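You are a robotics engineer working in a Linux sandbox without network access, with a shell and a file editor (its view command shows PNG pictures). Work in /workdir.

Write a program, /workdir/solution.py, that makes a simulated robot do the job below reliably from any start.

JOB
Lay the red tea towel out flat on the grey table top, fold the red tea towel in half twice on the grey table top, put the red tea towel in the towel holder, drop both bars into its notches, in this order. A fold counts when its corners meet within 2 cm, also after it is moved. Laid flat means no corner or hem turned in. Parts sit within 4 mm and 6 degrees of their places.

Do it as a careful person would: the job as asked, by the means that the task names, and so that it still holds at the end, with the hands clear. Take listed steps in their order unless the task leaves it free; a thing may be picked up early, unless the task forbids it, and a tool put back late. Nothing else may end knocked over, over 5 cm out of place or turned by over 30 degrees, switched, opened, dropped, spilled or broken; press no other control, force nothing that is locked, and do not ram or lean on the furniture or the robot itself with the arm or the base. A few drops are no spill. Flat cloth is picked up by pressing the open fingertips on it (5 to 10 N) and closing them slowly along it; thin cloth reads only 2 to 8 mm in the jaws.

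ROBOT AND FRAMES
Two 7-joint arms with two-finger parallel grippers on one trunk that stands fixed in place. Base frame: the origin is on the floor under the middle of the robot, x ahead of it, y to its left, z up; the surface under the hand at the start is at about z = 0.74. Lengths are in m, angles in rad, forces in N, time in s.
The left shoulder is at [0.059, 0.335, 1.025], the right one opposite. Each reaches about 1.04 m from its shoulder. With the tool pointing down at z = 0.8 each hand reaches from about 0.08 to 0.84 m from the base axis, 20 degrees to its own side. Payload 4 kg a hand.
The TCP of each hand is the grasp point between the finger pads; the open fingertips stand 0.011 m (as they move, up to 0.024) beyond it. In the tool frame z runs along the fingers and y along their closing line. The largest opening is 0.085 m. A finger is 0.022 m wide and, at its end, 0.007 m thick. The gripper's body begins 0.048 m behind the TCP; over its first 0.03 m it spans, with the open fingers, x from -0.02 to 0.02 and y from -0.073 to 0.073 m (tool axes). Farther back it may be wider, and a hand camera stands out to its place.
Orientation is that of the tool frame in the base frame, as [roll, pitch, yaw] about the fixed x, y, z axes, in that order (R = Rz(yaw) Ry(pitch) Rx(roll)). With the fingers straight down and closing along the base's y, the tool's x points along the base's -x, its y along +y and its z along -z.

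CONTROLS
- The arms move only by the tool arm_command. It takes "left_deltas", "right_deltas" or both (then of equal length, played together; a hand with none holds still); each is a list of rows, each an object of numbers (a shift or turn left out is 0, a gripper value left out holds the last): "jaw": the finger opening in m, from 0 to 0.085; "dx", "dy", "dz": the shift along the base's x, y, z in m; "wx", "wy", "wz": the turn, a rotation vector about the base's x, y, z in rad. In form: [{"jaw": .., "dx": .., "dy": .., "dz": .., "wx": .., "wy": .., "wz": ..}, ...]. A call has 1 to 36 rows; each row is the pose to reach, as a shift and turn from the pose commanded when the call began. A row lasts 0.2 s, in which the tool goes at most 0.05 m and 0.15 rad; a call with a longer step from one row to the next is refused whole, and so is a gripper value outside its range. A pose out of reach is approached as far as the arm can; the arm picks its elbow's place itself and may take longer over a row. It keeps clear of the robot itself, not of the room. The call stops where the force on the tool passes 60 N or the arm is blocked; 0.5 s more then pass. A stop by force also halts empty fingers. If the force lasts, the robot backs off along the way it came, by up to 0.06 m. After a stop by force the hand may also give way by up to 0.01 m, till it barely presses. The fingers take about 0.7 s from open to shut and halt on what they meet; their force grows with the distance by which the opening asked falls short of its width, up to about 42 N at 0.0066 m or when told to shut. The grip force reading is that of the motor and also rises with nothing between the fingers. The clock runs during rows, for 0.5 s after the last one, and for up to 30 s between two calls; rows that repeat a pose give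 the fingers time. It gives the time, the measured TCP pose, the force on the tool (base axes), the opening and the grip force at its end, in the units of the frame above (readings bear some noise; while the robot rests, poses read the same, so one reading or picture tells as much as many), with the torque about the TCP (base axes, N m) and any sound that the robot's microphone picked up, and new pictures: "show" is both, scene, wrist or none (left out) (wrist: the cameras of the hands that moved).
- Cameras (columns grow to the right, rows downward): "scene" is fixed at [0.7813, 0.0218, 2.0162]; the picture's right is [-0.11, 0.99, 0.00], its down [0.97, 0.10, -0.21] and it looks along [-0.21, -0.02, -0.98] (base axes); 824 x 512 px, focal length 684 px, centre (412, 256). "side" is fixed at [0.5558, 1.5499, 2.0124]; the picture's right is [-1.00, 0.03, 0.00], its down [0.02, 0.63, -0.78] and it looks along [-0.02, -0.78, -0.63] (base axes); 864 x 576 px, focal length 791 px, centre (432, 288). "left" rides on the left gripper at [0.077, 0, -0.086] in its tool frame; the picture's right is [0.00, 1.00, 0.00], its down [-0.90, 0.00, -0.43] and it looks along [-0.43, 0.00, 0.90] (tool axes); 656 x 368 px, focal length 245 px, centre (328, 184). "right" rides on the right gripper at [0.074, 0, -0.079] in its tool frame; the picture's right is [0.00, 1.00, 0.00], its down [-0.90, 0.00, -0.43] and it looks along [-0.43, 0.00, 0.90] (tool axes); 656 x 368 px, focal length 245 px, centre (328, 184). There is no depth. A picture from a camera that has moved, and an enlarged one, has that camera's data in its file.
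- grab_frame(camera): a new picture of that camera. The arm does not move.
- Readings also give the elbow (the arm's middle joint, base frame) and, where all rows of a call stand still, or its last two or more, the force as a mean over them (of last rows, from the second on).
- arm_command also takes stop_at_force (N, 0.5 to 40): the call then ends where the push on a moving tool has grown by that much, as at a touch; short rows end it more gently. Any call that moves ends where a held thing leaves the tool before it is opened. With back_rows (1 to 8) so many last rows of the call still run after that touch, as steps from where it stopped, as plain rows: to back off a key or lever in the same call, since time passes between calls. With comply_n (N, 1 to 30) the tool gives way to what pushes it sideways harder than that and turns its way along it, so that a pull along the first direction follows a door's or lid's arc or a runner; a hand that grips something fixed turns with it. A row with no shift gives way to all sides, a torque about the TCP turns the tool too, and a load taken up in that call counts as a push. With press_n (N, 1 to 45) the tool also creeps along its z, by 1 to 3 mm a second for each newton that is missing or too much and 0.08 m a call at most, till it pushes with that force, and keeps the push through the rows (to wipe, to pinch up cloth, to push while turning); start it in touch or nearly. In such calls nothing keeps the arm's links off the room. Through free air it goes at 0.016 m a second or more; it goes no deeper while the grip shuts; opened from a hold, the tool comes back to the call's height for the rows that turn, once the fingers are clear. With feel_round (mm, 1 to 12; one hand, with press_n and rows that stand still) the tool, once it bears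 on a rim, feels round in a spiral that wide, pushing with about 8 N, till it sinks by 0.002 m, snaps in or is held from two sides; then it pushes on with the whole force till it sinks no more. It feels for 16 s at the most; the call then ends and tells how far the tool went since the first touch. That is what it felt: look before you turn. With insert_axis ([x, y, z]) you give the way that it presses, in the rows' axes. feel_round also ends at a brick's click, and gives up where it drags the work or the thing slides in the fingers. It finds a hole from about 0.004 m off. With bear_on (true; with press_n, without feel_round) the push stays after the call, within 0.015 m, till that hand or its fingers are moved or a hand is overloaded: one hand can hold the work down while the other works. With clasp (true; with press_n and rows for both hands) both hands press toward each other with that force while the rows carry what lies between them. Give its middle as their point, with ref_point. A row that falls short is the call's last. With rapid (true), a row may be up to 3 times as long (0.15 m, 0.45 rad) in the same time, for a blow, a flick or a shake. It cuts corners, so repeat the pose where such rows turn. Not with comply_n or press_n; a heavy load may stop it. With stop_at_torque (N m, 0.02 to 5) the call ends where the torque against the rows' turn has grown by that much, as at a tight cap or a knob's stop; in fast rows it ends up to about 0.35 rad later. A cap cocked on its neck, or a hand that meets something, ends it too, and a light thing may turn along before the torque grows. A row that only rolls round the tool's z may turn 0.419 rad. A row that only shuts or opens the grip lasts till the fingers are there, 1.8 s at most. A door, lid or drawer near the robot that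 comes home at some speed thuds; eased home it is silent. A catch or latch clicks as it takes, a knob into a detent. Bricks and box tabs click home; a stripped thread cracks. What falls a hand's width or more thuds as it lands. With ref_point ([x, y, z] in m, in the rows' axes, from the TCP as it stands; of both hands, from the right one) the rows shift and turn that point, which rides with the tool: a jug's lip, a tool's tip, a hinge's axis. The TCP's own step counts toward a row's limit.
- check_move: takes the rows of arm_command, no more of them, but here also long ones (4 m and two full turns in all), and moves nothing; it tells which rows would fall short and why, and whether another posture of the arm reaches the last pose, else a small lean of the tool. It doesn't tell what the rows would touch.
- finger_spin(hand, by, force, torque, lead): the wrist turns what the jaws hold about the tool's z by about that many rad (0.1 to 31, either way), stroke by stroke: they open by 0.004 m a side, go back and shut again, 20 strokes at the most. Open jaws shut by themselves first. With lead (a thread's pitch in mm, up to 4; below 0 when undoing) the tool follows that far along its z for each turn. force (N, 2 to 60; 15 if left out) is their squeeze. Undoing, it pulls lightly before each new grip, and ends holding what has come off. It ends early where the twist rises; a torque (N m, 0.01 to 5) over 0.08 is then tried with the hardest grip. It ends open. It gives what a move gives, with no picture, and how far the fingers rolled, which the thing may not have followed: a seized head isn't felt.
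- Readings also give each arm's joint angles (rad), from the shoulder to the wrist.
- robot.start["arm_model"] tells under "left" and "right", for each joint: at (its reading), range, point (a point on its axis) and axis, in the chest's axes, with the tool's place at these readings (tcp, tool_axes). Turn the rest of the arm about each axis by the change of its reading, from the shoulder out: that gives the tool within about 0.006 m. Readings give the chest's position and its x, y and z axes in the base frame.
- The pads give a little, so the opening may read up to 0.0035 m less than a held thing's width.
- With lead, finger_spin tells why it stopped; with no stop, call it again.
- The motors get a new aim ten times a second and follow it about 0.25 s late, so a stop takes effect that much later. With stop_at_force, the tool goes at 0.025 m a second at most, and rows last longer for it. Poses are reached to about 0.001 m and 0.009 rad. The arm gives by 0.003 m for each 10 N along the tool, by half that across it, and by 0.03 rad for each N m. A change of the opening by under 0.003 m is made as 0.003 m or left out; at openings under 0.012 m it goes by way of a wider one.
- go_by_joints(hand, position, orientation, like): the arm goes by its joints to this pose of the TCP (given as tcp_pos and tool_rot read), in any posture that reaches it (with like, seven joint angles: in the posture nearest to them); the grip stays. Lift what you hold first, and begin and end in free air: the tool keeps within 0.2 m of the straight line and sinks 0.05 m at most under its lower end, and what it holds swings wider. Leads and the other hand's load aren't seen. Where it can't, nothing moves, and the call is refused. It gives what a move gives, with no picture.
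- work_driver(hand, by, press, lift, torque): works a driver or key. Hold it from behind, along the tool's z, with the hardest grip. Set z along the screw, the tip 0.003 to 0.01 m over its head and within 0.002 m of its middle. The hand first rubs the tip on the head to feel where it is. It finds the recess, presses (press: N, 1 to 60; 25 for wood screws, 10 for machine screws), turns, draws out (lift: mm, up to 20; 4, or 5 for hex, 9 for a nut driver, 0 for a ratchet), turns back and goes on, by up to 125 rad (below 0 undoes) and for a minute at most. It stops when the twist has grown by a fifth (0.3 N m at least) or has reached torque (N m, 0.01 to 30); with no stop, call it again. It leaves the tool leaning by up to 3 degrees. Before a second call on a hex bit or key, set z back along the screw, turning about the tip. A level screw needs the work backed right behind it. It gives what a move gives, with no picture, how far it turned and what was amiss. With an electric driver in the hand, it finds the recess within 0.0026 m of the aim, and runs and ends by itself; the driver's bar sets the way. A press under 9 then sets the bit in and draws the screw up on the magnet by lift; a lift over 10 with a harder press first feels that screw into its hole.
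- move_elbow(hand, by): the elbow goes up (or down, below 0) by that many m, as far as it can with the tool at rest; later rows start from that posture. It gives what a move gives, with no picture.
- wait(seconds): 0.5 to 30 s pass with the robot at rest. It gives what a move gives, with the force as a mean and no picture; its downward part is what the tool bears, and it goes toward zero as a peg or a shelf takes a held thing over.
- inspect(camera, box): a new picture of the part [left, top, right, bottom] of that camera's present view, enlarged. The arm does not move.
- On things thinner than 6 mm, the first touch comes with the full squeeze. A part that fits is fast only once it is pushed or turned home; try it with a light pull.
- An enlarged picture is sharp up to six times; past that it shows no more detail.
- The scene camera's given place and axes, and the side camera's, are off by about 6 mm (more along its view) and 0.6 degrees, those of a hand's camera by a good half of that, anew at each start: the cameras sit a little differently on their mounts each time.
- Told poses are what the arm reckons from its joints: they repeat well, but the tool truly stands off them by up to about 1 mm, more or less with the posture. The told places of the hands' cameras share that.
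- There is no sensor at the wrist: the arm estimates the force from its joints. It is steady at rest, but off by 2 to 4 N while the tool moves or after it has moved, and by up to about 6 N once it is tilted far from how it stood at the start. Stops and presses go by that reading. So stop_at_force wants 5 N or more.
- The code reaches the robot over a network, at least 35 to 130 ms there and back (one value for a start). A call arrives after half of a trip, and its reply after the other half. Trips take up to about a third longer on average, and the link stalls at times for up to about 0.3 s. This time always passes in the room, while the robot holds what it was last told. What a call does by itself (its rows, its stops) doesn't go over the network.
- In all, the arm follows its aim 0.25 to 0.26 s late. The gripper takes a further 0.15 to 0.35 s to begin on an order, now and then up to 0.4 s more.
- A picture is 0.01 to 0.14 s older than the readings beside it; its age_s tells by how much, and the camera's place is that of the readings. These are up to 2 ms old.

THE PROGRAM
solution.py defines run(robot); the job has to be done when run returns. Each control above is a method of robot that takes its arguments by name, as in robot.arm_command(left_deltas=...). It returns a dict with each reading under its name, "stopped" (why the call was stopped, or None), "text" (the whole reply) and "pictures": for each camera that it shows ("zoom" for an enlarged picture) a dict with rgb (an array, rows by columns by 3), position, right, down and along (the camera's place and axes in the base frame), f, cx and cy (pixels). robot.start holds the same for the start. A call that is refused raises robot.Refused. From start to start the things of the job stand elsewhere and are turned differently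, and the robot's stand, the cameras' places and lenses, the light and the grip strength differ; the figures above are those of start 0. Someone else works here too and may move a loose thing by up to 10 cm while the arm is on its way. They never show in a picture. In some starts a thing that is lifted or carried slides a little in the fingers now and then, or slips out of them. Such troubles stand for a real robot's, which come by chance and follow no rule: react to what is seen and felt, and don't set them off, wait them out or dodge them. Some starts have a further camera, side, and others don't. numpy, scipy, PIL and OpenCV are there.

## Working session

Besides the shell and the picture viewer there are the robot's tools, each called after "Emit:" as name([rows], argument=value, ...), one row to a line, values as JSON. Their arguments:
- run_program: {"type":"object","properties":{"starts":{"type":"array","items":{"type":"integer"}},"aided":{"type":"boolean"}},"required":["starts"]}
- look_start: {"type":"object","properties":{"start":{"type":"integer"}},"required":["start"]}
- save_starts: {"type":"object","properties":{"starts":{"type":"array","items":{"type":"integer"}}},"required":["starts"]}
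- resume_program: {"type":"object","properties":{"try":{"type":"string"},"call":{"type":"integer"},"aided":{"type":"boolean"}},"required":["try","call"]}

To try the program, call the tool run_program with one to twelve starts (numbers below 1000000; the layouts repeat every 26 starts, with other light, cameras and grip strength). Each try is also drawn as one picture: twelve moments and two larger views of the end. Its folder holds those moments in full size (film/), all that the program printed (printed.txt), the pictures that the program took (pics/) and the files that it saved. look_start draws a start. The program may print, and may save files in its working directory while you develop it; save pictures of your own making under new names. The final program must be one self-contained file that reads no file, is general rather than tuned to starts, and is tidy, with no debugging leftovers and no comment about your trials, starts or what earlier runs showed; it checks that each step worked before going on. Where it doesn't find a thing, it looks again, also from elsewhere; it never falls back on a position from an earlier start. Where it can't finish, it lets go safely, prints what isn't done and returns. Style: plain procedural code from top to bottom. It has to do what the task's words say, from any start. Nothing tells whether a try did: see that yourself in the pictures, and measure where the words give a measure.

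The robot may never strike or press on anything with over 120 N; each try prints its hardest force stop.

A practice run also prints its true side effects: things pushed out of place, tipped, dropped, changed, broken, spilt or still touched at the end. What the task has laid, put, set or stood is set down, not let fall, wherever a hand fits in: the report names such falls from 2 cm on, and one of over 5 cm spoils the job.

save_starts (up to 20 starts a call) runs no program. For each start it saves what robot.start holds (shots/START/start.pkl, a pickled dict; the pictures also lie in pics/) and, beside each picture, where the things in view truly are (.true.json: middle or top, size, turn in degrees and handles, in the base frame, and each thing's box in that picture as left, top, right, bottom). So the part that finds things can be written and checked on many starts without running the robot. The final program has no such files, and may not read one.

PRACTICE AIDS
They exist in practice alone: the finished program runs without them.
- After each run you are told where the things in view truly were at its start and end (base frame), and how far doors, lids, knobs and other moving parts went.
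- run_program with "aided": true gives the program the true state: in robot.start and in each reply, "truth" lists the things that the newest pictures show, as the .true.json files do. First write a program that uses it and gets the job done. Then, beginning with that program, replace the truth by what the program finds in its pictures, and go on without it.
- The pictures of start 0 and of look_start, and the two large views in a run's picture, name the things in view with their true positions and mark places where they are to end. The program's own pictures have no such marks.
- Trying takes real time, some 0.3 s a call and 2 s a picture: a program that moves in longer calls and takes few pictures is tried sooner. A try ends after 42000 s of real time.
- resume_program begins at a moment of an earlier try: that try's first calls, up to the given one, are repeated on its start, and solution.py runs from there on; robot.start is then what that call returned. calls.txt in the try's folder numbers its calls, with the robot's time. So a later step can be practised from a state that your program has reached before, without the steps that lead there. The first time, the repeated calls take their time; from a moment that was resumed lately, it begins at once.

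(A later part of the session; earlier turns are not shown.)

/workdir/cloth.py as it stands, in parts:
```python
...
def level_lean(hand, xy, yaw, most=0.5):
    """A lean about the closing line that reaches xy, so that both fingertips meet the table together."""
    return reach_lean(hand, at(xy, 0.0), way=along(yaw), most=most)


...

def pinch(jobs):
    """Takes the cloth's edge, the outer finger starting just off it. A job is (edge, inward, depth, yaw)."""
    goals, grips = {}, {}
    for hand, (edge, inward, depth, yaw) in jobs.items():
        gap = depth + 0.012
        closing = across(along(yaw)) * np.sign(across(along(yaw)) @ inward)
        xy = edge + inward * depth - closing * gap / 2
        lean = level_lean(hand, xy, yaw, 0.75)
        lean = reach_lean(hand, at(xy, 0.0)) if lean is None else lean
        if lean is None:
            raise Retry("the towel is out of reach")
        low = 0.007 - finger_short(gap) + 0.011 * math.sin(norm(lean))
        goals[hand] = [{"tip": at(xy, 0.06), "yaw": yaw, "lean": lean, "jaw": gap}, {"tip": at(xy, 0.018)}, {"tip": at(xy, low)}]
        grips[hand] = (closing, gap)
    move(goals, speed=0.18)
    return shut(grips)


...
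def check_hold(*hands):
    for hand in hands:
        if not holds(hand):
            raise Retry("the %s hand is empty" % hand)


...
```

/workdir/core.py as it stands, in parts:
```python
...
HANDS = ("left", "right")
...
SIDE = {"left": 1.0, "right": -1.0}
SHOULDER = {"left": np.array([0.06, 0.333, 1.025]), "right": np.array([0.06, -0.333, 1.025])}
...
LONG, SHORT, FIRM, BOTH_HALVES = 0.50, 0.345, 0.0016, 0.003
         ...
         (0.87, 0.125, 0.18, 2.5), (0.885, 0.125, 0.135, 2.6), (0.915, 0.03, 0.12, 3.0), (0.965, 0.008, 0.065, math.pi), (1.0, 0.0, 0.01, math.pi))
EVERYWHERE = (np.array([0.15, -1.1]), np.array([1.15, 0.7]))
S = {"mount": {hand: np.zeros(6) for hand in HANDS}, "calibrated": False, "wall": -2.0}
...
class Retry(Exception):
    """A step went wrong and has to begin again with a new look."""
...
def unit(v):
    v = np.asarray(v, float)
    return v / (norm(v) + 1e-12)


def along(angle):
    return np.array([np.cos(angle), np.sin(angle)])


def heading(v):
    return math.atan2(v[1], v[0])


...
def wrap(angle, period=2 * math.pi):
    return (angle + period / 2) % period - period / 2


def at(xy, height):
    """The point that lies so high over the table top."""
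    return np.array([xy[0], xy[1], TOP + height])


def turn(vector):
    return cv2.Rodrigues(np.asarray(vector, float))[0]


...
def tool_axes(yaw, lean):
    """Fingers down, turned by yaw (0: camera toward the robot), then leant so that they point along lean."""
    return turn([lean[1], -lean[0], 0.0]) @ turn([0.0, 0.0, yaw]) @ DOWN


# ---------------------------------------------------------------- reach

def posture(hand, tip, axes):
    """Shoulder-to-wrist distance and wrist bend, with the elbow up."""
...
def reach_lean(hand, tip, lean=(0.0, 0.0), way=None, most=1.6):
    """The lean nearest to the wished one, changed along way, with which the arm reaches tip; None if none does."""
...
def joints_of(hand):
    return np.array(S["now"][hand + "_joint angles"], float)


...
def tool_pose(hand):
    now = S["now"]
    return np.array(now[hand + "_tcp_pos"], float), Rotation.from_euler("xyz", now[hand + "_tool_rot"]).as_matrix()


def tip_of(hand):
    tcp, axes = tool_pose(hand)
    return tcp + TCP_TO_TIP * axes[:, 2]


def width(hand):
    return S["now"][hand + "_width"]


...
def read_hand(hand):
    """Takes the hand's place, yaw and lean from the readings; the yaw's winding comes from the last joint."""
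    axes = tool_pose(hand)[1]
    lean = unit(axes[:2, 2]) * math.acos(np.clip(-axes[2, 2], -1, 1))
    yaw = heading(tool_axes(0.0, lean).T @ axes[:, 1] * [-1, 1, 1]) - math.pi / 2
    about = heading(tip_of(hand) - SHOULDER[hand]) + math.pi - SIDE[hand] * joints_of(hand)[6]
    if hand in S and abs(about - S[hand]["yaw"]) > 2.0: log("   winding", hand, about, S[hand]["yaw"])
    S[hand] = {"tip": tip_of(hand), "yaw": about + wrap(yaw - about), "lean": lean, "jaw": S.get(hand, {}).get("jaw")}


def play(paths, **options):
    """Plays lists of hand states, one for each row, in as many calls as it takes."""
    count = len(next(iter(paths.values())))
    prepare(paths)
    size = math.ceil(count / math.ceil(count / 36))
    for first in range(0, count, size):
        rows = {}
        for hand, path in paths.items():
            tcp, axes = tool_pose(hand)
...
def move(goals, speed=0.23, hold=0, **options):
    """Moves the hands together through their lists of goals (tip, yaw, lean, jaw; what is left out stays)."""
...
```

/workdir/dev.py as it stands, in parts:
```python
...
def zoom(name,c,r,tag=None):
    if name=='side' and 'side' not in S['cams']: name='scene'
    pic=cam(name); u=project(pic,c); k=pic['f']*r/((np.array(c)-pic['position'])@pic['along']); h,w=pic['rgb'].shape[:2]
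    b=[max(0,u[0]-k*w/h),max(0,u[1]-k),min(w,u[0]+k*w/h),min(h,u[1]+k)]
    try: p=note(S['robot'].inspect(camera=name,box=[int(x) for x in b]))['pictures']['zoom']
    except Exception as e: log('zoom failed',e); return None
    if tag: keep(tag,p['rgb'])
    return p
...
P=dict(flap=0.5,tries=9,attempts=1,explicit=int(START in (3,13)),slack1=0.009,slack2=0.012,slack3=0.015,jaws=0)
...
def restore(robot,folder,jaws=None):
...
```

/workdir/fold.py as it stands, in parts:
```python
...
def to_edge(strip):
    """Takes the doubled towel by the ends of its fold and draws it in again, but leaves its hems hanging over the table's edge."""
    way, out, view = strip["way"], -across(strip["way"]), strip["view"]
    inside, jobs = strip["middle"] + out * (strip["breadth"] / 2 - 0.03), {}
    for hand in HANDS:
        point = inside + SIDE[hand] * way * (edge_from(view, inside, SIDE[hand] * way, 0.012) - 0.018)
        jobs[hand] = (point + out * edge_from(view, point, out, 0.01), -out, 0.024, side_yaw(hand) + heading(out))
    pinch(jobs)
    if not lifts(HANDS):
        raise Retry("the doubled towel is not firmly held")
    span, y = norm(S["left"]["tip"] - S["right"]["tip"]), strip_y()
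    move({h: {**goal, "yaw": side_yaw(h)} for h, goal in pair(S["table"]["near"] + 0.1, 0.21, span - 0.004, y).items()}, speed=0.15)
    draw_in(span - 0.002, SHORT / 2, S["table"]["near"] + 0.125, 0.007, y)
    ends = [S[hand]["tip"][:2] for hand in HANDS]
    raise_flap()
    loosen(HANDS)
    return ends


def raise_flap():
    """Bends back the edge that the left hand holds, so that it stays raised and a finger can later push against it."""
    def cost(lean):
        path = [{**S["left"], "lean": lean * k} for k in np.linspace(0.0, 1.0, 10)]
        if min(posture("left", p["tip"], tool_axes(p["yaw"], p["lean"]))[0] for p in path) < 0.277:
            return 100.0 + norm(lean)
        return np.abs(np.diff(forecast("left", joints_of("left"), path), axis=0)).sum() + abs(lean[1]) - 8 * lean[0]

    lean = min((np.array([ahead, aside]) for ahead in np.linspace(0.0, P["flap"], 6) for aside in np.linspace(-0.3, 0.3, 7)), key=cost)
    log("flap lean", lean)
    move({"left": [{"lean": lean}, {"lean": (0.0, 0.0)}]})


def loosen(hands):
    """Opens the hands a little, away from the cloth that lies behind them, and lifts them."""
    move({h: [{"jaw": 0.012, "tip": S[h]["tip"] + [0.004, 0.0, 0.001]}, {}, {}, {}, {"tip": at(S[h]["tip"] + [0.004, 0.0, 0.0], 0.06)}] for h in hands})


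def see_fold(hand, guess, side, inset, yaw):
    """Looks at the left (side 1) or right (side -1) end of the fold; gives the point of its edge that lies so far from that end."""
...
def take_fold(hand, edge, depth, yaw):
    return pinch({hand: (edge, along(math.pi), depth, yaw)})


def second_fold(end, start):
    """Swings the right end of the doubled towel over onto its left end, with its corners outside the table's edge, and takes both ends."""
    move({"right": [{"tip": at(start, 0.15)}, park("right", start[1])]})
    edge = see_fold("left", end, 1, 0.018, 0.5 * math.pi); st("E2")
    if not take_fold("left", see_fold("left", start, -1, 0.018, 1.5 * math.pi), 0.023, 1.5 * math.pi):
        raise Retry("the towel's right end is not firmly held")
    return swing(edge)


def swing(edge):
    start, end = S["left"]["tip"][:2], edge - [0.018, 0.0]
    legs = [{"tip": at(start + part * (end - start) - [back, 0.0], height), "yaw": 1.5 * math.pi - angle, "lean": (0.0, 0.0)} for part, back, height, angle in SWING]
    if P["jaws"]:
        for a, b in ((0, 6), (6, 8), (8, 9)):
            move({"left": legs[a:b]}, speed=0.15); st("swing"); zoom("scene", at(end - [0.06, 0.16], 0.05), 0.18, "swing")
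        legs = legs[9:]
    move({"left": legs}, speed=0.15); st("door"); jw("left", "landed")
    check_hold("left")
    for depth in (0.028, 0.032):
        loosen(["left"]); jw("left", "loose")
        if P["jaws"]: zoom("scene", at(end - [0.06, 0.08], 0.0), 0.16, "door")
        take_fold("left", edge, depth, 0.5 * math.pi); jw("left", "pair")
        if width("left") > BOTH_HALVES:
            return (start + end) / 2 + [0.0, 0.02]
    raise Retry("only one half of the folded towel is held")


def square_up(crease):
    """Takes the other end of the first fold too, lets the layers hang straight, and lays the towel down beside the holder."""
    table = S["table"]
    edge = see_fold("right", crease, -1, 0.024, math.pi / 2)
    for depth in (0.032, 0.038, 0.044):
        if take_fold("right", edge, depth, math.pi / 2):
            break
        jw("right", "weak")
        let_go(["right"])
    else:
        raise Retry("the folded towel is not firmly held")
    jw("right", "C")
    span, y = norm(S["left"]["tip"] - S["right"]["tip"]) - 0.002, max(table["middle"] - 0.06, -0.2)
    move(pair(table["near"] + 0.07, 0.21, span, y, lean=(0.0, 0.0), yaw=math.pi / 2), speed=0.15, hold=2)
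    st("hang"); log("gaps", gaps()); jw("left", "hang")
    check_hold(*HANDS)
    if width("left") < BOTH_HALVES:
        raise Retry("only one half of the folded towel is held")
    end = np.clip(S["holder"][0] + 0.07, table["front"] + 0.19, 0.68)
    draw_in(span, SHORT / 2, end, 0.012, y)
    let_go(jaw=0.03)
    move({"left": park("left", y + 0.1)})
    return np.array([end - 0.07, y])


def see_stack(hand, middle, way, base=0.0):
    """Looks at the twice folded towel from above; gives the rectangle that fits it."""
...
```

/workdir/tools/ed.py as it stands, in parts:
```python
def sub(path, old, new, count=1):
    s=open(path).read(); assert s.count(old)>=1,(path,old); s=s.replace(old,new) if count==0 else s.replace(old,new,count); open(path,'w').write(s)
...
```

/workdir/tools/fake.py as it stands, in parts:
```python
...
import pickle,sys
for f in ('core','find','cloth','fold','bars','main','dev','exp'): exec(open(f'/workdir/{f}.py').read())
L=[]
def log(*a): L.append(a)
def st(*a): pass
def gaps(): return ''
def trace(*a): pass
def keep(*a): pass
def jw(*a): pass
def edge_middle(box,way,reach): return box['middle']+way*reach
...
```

View /tmp/m.jpg

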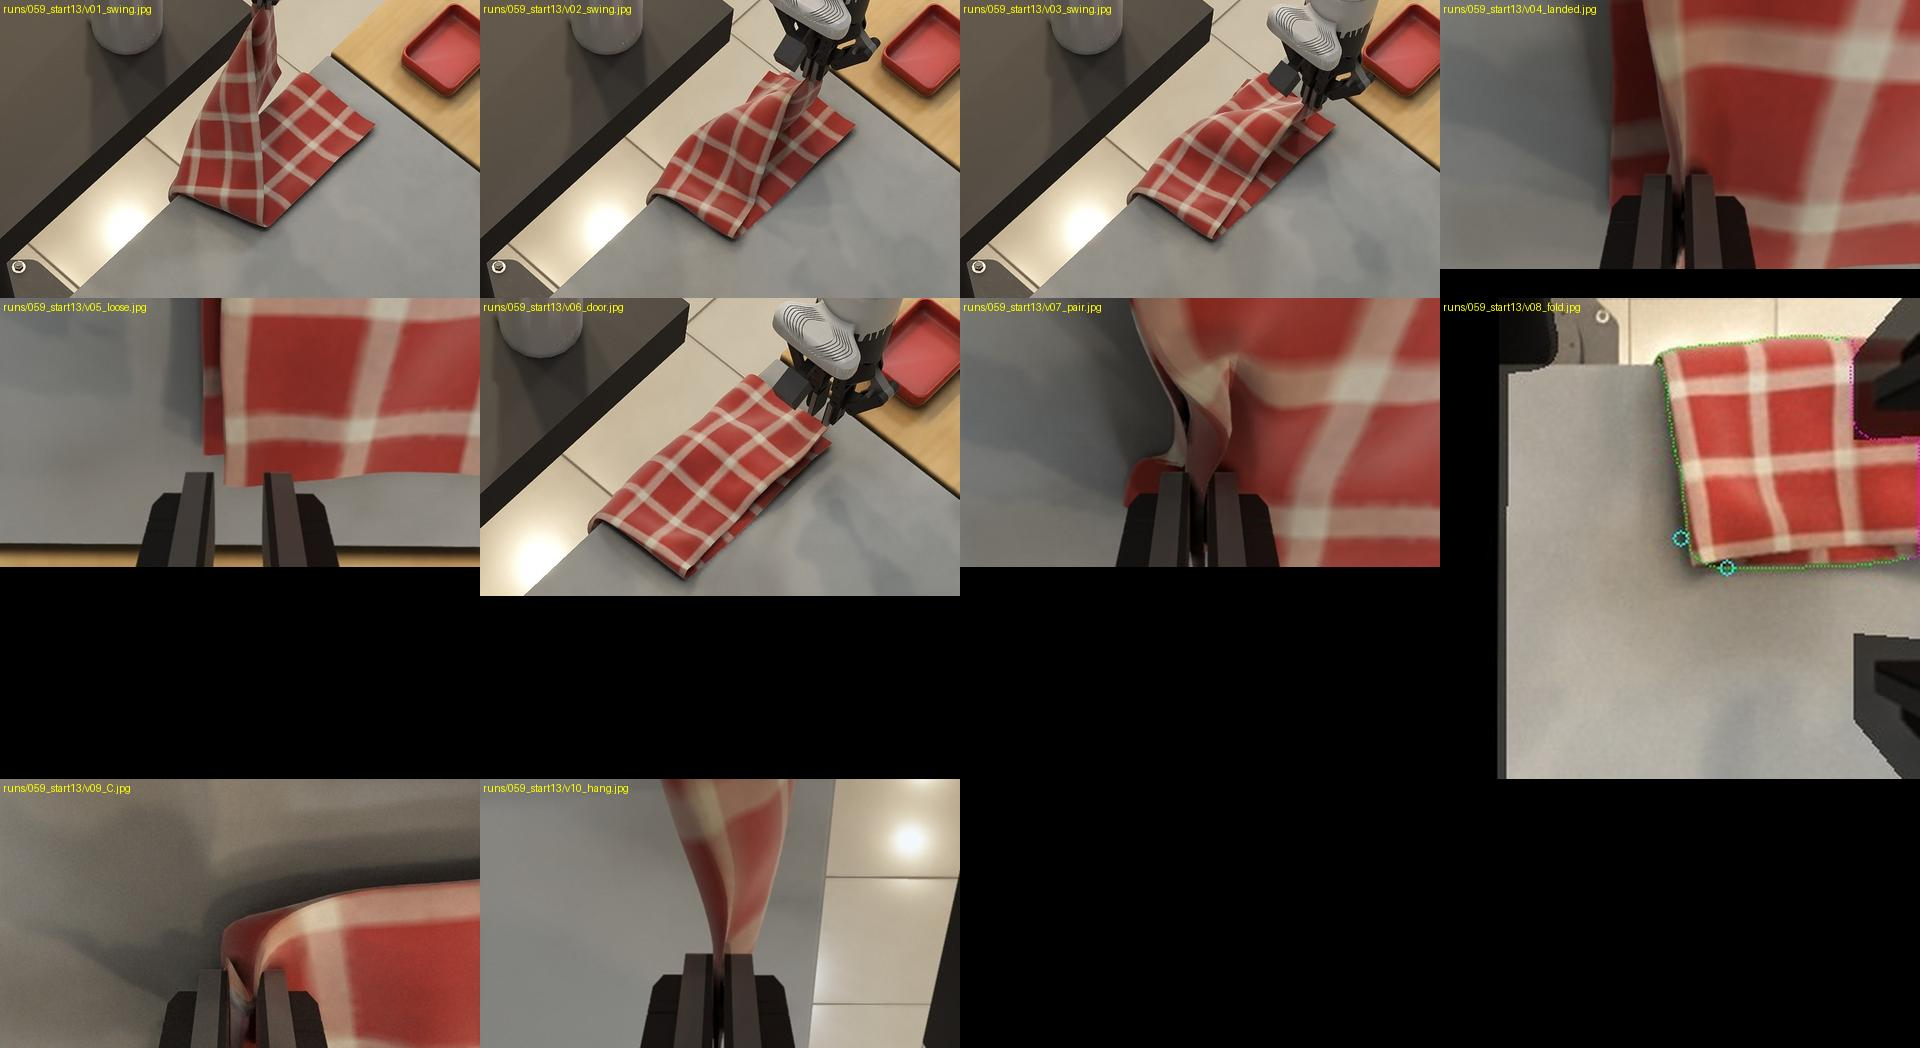

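```bash
cd /workdir
python3 - <<'E'
exec(open('tools/ed.py').read())
s=open('core.py').read()
a=s.index('SWING = '); b=s.index('EVERYWHERE')
s=s[:a]+'''SWING = ((0.05, 0.02, 0.075, 0.15), (0.17, 0.06, 0.135, 0.5), (0.335, 0.1, 0.175, 0.95), (0.5, 0.125, 0.19, 1.57), (0.65, 0.135, 0.185, 2.0),
         (0.77, 0.14, 0.165, 2.3), (0.8, 0.135, 0.125, 2.45), (0.88, 0.065, 0.12, 2.8), (0.93, 0.02, 0.118, 3.05), (0.975, 0.008, 0.06, math.pi),
         (1.0, 0.0, 0.01, math.pi))
'''+s[b:]
s=s.replace('''# ---------------------------------------------------------------- reach
''','''def yaw_and_lean(axes, about):
    """The yaw, wound as near to about as can be, and the lean of a tool with these axes."""
    lean = unit(axes[:2, 2]) * math.acos(np.clip(-axes[2, 2], -1, 1))
    yaw = heading(tool_axes(0.0, lean).T @ axes[:, 1] * [-1, 1, 1]) - math.pi / 2
    return {"yaw": about + wrap(yaw - about), "lean": lean}


# ---------------------------------------------------------------- reach
''').replace('''DOWN


def yaw_and_lean''','''DOWN


def yaw_and_lean''')
a=s.index('    axes = tool_pose(hand)[1]\n    lean = unit'); b=s.index('def play(')
s=s[:a]+'''    about = heading(tip_of(hand) - SHOULDER[hand]) + math.pi - SIDE[hand] * joints_of(hand)[6]
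    if hand in S and abs(about - S[hand]["yaw"]) > 2.0: log("   winding", hand, about, S[hand]["yaw"])
    S[hand] = {"tip": tip_of(hand), **yaw_and_lean(tool_pose(hand)[1], about), "jaw": S.get(hand, {}).get("jaw")}


'''+s[b:]
open('core.py','w').write(s)
sub('cloth.py','def pinch(jobs):','def pinch(jobs, aside=0.0):')
sub('cloth.py','''        lean = level_lean(hand, xy, yaw, 0.75)
''','''        lean = reach_lean(hand, at(xy, 0.0), (0.0, aside), along(yaw), 0.75)
''')
s=open('fold.py').read()
a=s.index('def raise_flap'); b=s.index('def loosen')
s=s[:a]+'''def raise_flap(edge):
    """Pinches the fold's left end and bends it back, so that it stays raised and a finger can later push against it."""
    def bent(aside, angle):
        tip = at(edge - [0.023, 0.0], 0.003 + 0.011 * abs(math.sin(aside)) + 0.007 * math.sin(angle))
        return {"tip": tip, **yaw_and_lean(turn([0.0, -angle, 0.0]) @ tool_axes(math.pi / 2, (0.0, aside)), math.pi / 2)}

    def cost(choice):
        spans = [posture("left", g["tip"], tool_axes(g["yaw"], g["lean"]))[0] for g in (bent(choice[0], choice[1] * k) for k in (0.0, 0.5, 1.0))]
        return 10 * (min(spans) < 0.278) + abs(choice[0]) - 3 * choice[1]

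    aside, angle = min(((a, b) for a in np.linspace(-0.55, 0.55, 23) for b in np.linspace(0.1, 0.55, 10)), key=cost)
    log("flap lean", np.array([angle, aside]))
    pinch({"left": (edge, along(math.pi), 0.024, math.pi / 2)}, aside)
    check_hold("left")
    move({"left": [bent(aside, angle * k) for k in (0.5, 1.0, 0.5, 0.0)]}); st("bent")
    loosen(["left"]); jw("left", "flap")


'''+s[b:]
s=s.replace('''    raise_flap()
    loosen(HANDS)''','''    loosen(HANDS)''')
s=s.replace('''    edge = see_fold("left", end, 1, 0.018, 0.5 * math.pi); st("E2")''','''    raise_flap(see_fold("left", end, 1, 0.018, 0.5 * math.pi))
    edge = see_fold("left", end, 1, 0.018, 0.5 * math.pi); st("E2")''')
s=s.replace('edge - [0.018, 0.0]','edge - [0.02, 0.0]').replace('((0, 6), (6, 8), (8, 9))','((0, 7), (7, 9))')
a=s.index('    for depth in (0.028, 0.032):'); b=s.index('    raise Retry("only one half of the folded towel is held")\n\n\ndef square_up')
s=s[:a]+'''    for depth in (0.026, 0.03, 0.026):
        loosen(["left"]); jw("left", "loose")
        if P["jaws"]: zoom("scene", at(end - [0.06, 0.08], 0.0), 0.16, "door")
        take_fold("left", edge, depth, 0.5 * math.pi); jw("left", "pair")
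        spot = S["left"]["tip"]
        move({"left": {"tip": at(spot, 0.04)}}, speed=0.1, hold=1); st("try"); jw("left", "try")
        both = width("left") > BOTH_HALVES
        move({"left": {"tip": at(spot, 0.008)}}, speed=0.1)
        if both:
            return (start + end) / 2 + [0.0, 0.02]
'''+s[b:]
s=s.replace('-1, 0.024, math.pi / 2)\n    for depth in (0.032, 0.038, 0.044)','-1, 0.032, math.pi / 2)\n    for depth in (0.03, 0.037, 0.044)')
open('fold.py','w').write(s)
open('solution.py','w').write('''for f in ('core','find','cloth','fold','bars','main','dev','exp'): exec(open(f'/workdir/{f}.py').read())
def run(robot):
    restore(robot,'030_start13'); P['jaws']=1
    try:
        middle=square_up(second_fold(np.array([0.39,0.414]),np.array([0.391,-0.036])))
        see_stack('right',middle,np.array([0,-1.])); st('stack')
    except (Trouble,Retry) as why: log('TROUBLE',why)
''')
E
python3 tools/fake.py fold | cut -c1-170; python3 tools/names.py core.py find.py cloth.py fold.py bars.py main.py dev.py exp.py solution.py
```

```text
(0.578, 0.026) sv:e1 f1: edge: door:[l7 -0.01][[0.55, -0.45]] sq:g14[l4 0.08]e2d6 lk: in:!!an elbow would meet the wall[] fb:
(0.678, -0.424) sv: f1: edge: door:e2d6[[0.55, 0.0]] sq:g21 lk: in:[([-0.0, -0.101], 0)] fb:
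(0.578, -0.374) sv: f1: edge: door:[[0.55, 0.05]] sq:g19 lk:e1 in:[([-0.0, -0.102], 0)] fb:
(0.678, 0.026) sv: f1: edge: door:[l7 0.04]e2d5[[0.55, -0.25]] sq:g22 lk: in:!!an elbow would meet the wall[] fb:
(0.778, 0.026) sv: f1: edge: door:[[0.55, 0.0]] sq:g22 lk: in:w37[([0.002, -0.104], -1)] fb:
(0.578, -0.174) sv: f1:[l4 0.10] edge: door:[l4 0.09][[0.45, 0.55]] sq:g15e1 lk: in:e1[([-0.0, -0.103], 0)] fb:
(0.728, -0.324) sv: f1: edge: door:e2d6[[0.55, 0.0]] sq:g22 lk: in:[([0.0, -0.102], -1)] fb:
(0.728, -0.024) sv: f1: edge: door:[[0.5, -0.05]] sq:g22 lk: in:[([0.0, -0.103], -1)] fb:
(0.628, -0.024) sv:e2 f1: edge: door:[l7 0.08][[0.55, -0.5]] sq:g18[l4 0.09]e1d7 lk: in:w31[([-0.0, -0.103], 0)] fb:
(0.678, -0.074) sv:[r7 0.09]e1d5 f1: edge: door:[l7 -0.31]e1d4[[0.55, -0.5]] sq:g22 lk: in:[([0.0, -0.102], 0)] fb:
(0.578, -0.274) sv: f1:[l4 0.09] edge: door:[[0.55, 0.35]] sq:g10 lk:e1d7 in:[([-0.0, -0.103], 0)] fb:
(0.778, -0.224) sv: f1: edge: door:e2d6[[0.55, 0.0]] sq:g22 lk: in:[([0.002, -0.104], -1)] fb:
(0.628, -0.224) sv: f1:[l4 0.10] edge: door:e1[[0.55, 0.4]] sq:g17 lk: in:[([-0.0, -0.103], 0)] fb:
(0.778, -0.124) sv: f1: edge: door:[[0.55, 0.0]] sq:g22 lk: in:[([0.002, -0.104], -1)] fb:
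unused: ['begin', 'drop_bars', 'find_holder', 'find_zone', 'jaws', 'jz', 'next_variant', 'on_plane', 'saved_view', 'set_table', 'snap', 'stow_towel', 'tryit']
```

```bash
cd /workdir; ls; cat solution.py; wc -l *.py tools/*.py
```

```text
bars.py
cloth.py
core.py
dev.py
exp.py
find.py
fold.py
main.py
pics
queue.txt
runs
shots
solution.py
start0
tools
for f in ('core','find','cloth','fold','bars','main','dev','exp'): exec(open(f'/workdir/{f}.py').read())
def run(robot):
    restore(robot,'030_start13'); P['jaws']=1
    try:
        middle=square_up(second_fold(np.array([0.39,0.414]),np.array([0.391,-0.036])))
        see_stack('right',middle,np.array([0,-1.])); st('stack')
    except (Trouble,Retry) as why: log('TROUBLE',why)
   173 bars.py
   421 cloth.py
   537 core.py
    90 dev.py
    10 exp.py
   113 find.py
   236 fold.py
    75 main.py
     7 solution.py
    13 tools/brief.py
   312 tools/cloth_021.py
   388 tools/cloth_024.py
   394 tools/cloth_028.py
   397 tools/cloth_030.py
   407 tools/cloth_045.py
   407 tools/cloth_052.py
   401 tools/cloth_053.py
   421 tools/cloth_056.py
   263 tools/cloth_old.py
   519 tools/core_052.py
   532 tools/core_056.py
    17 tools/corners.py
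    17 tools/damage.py
     4 tools/ed.py
    38 tools/exp009.py
   120 tools/exp_049.py
    52 tools/exp_051.py
    25 tools/f1scan.py
    23 tools/f2scan.py
   121 tools/fake.py
    15 tools/fake2.py
    13 tools/flatfit.py
   108 tools/fold_021.py
   123 tools/fold_024.py
   124 tools/fold_028.py
   135 tools/fold_030.py
   121 tools/fold_042.py
   120 tools/fold_043.py
   123 tools/fold_045.py
   123 tools/fold_052.py
   186 tools/fold_053.py
   203 tools/fold_056.py
    30 tools/guard.py
    27 tools/ik.py
    19 tools/ikfit.py
    48 tools/main_052.py
    77 tools/main_053.py
    13 tools/mont.py
    24 tools/names.py
    13 tools/short.py
    17 tools/solution_045.py
     7 tools/solution_051.py
     9 tools/solution_full.py
    10 tools/tbars.py
     7 tools/tbars2.py
    15 tools/tedge.py
    20 tools/tfind.py
    19 tools/tfind2.py
     5 tools/twist.py
    14 tools/viewpkl.py
  8301 total
```

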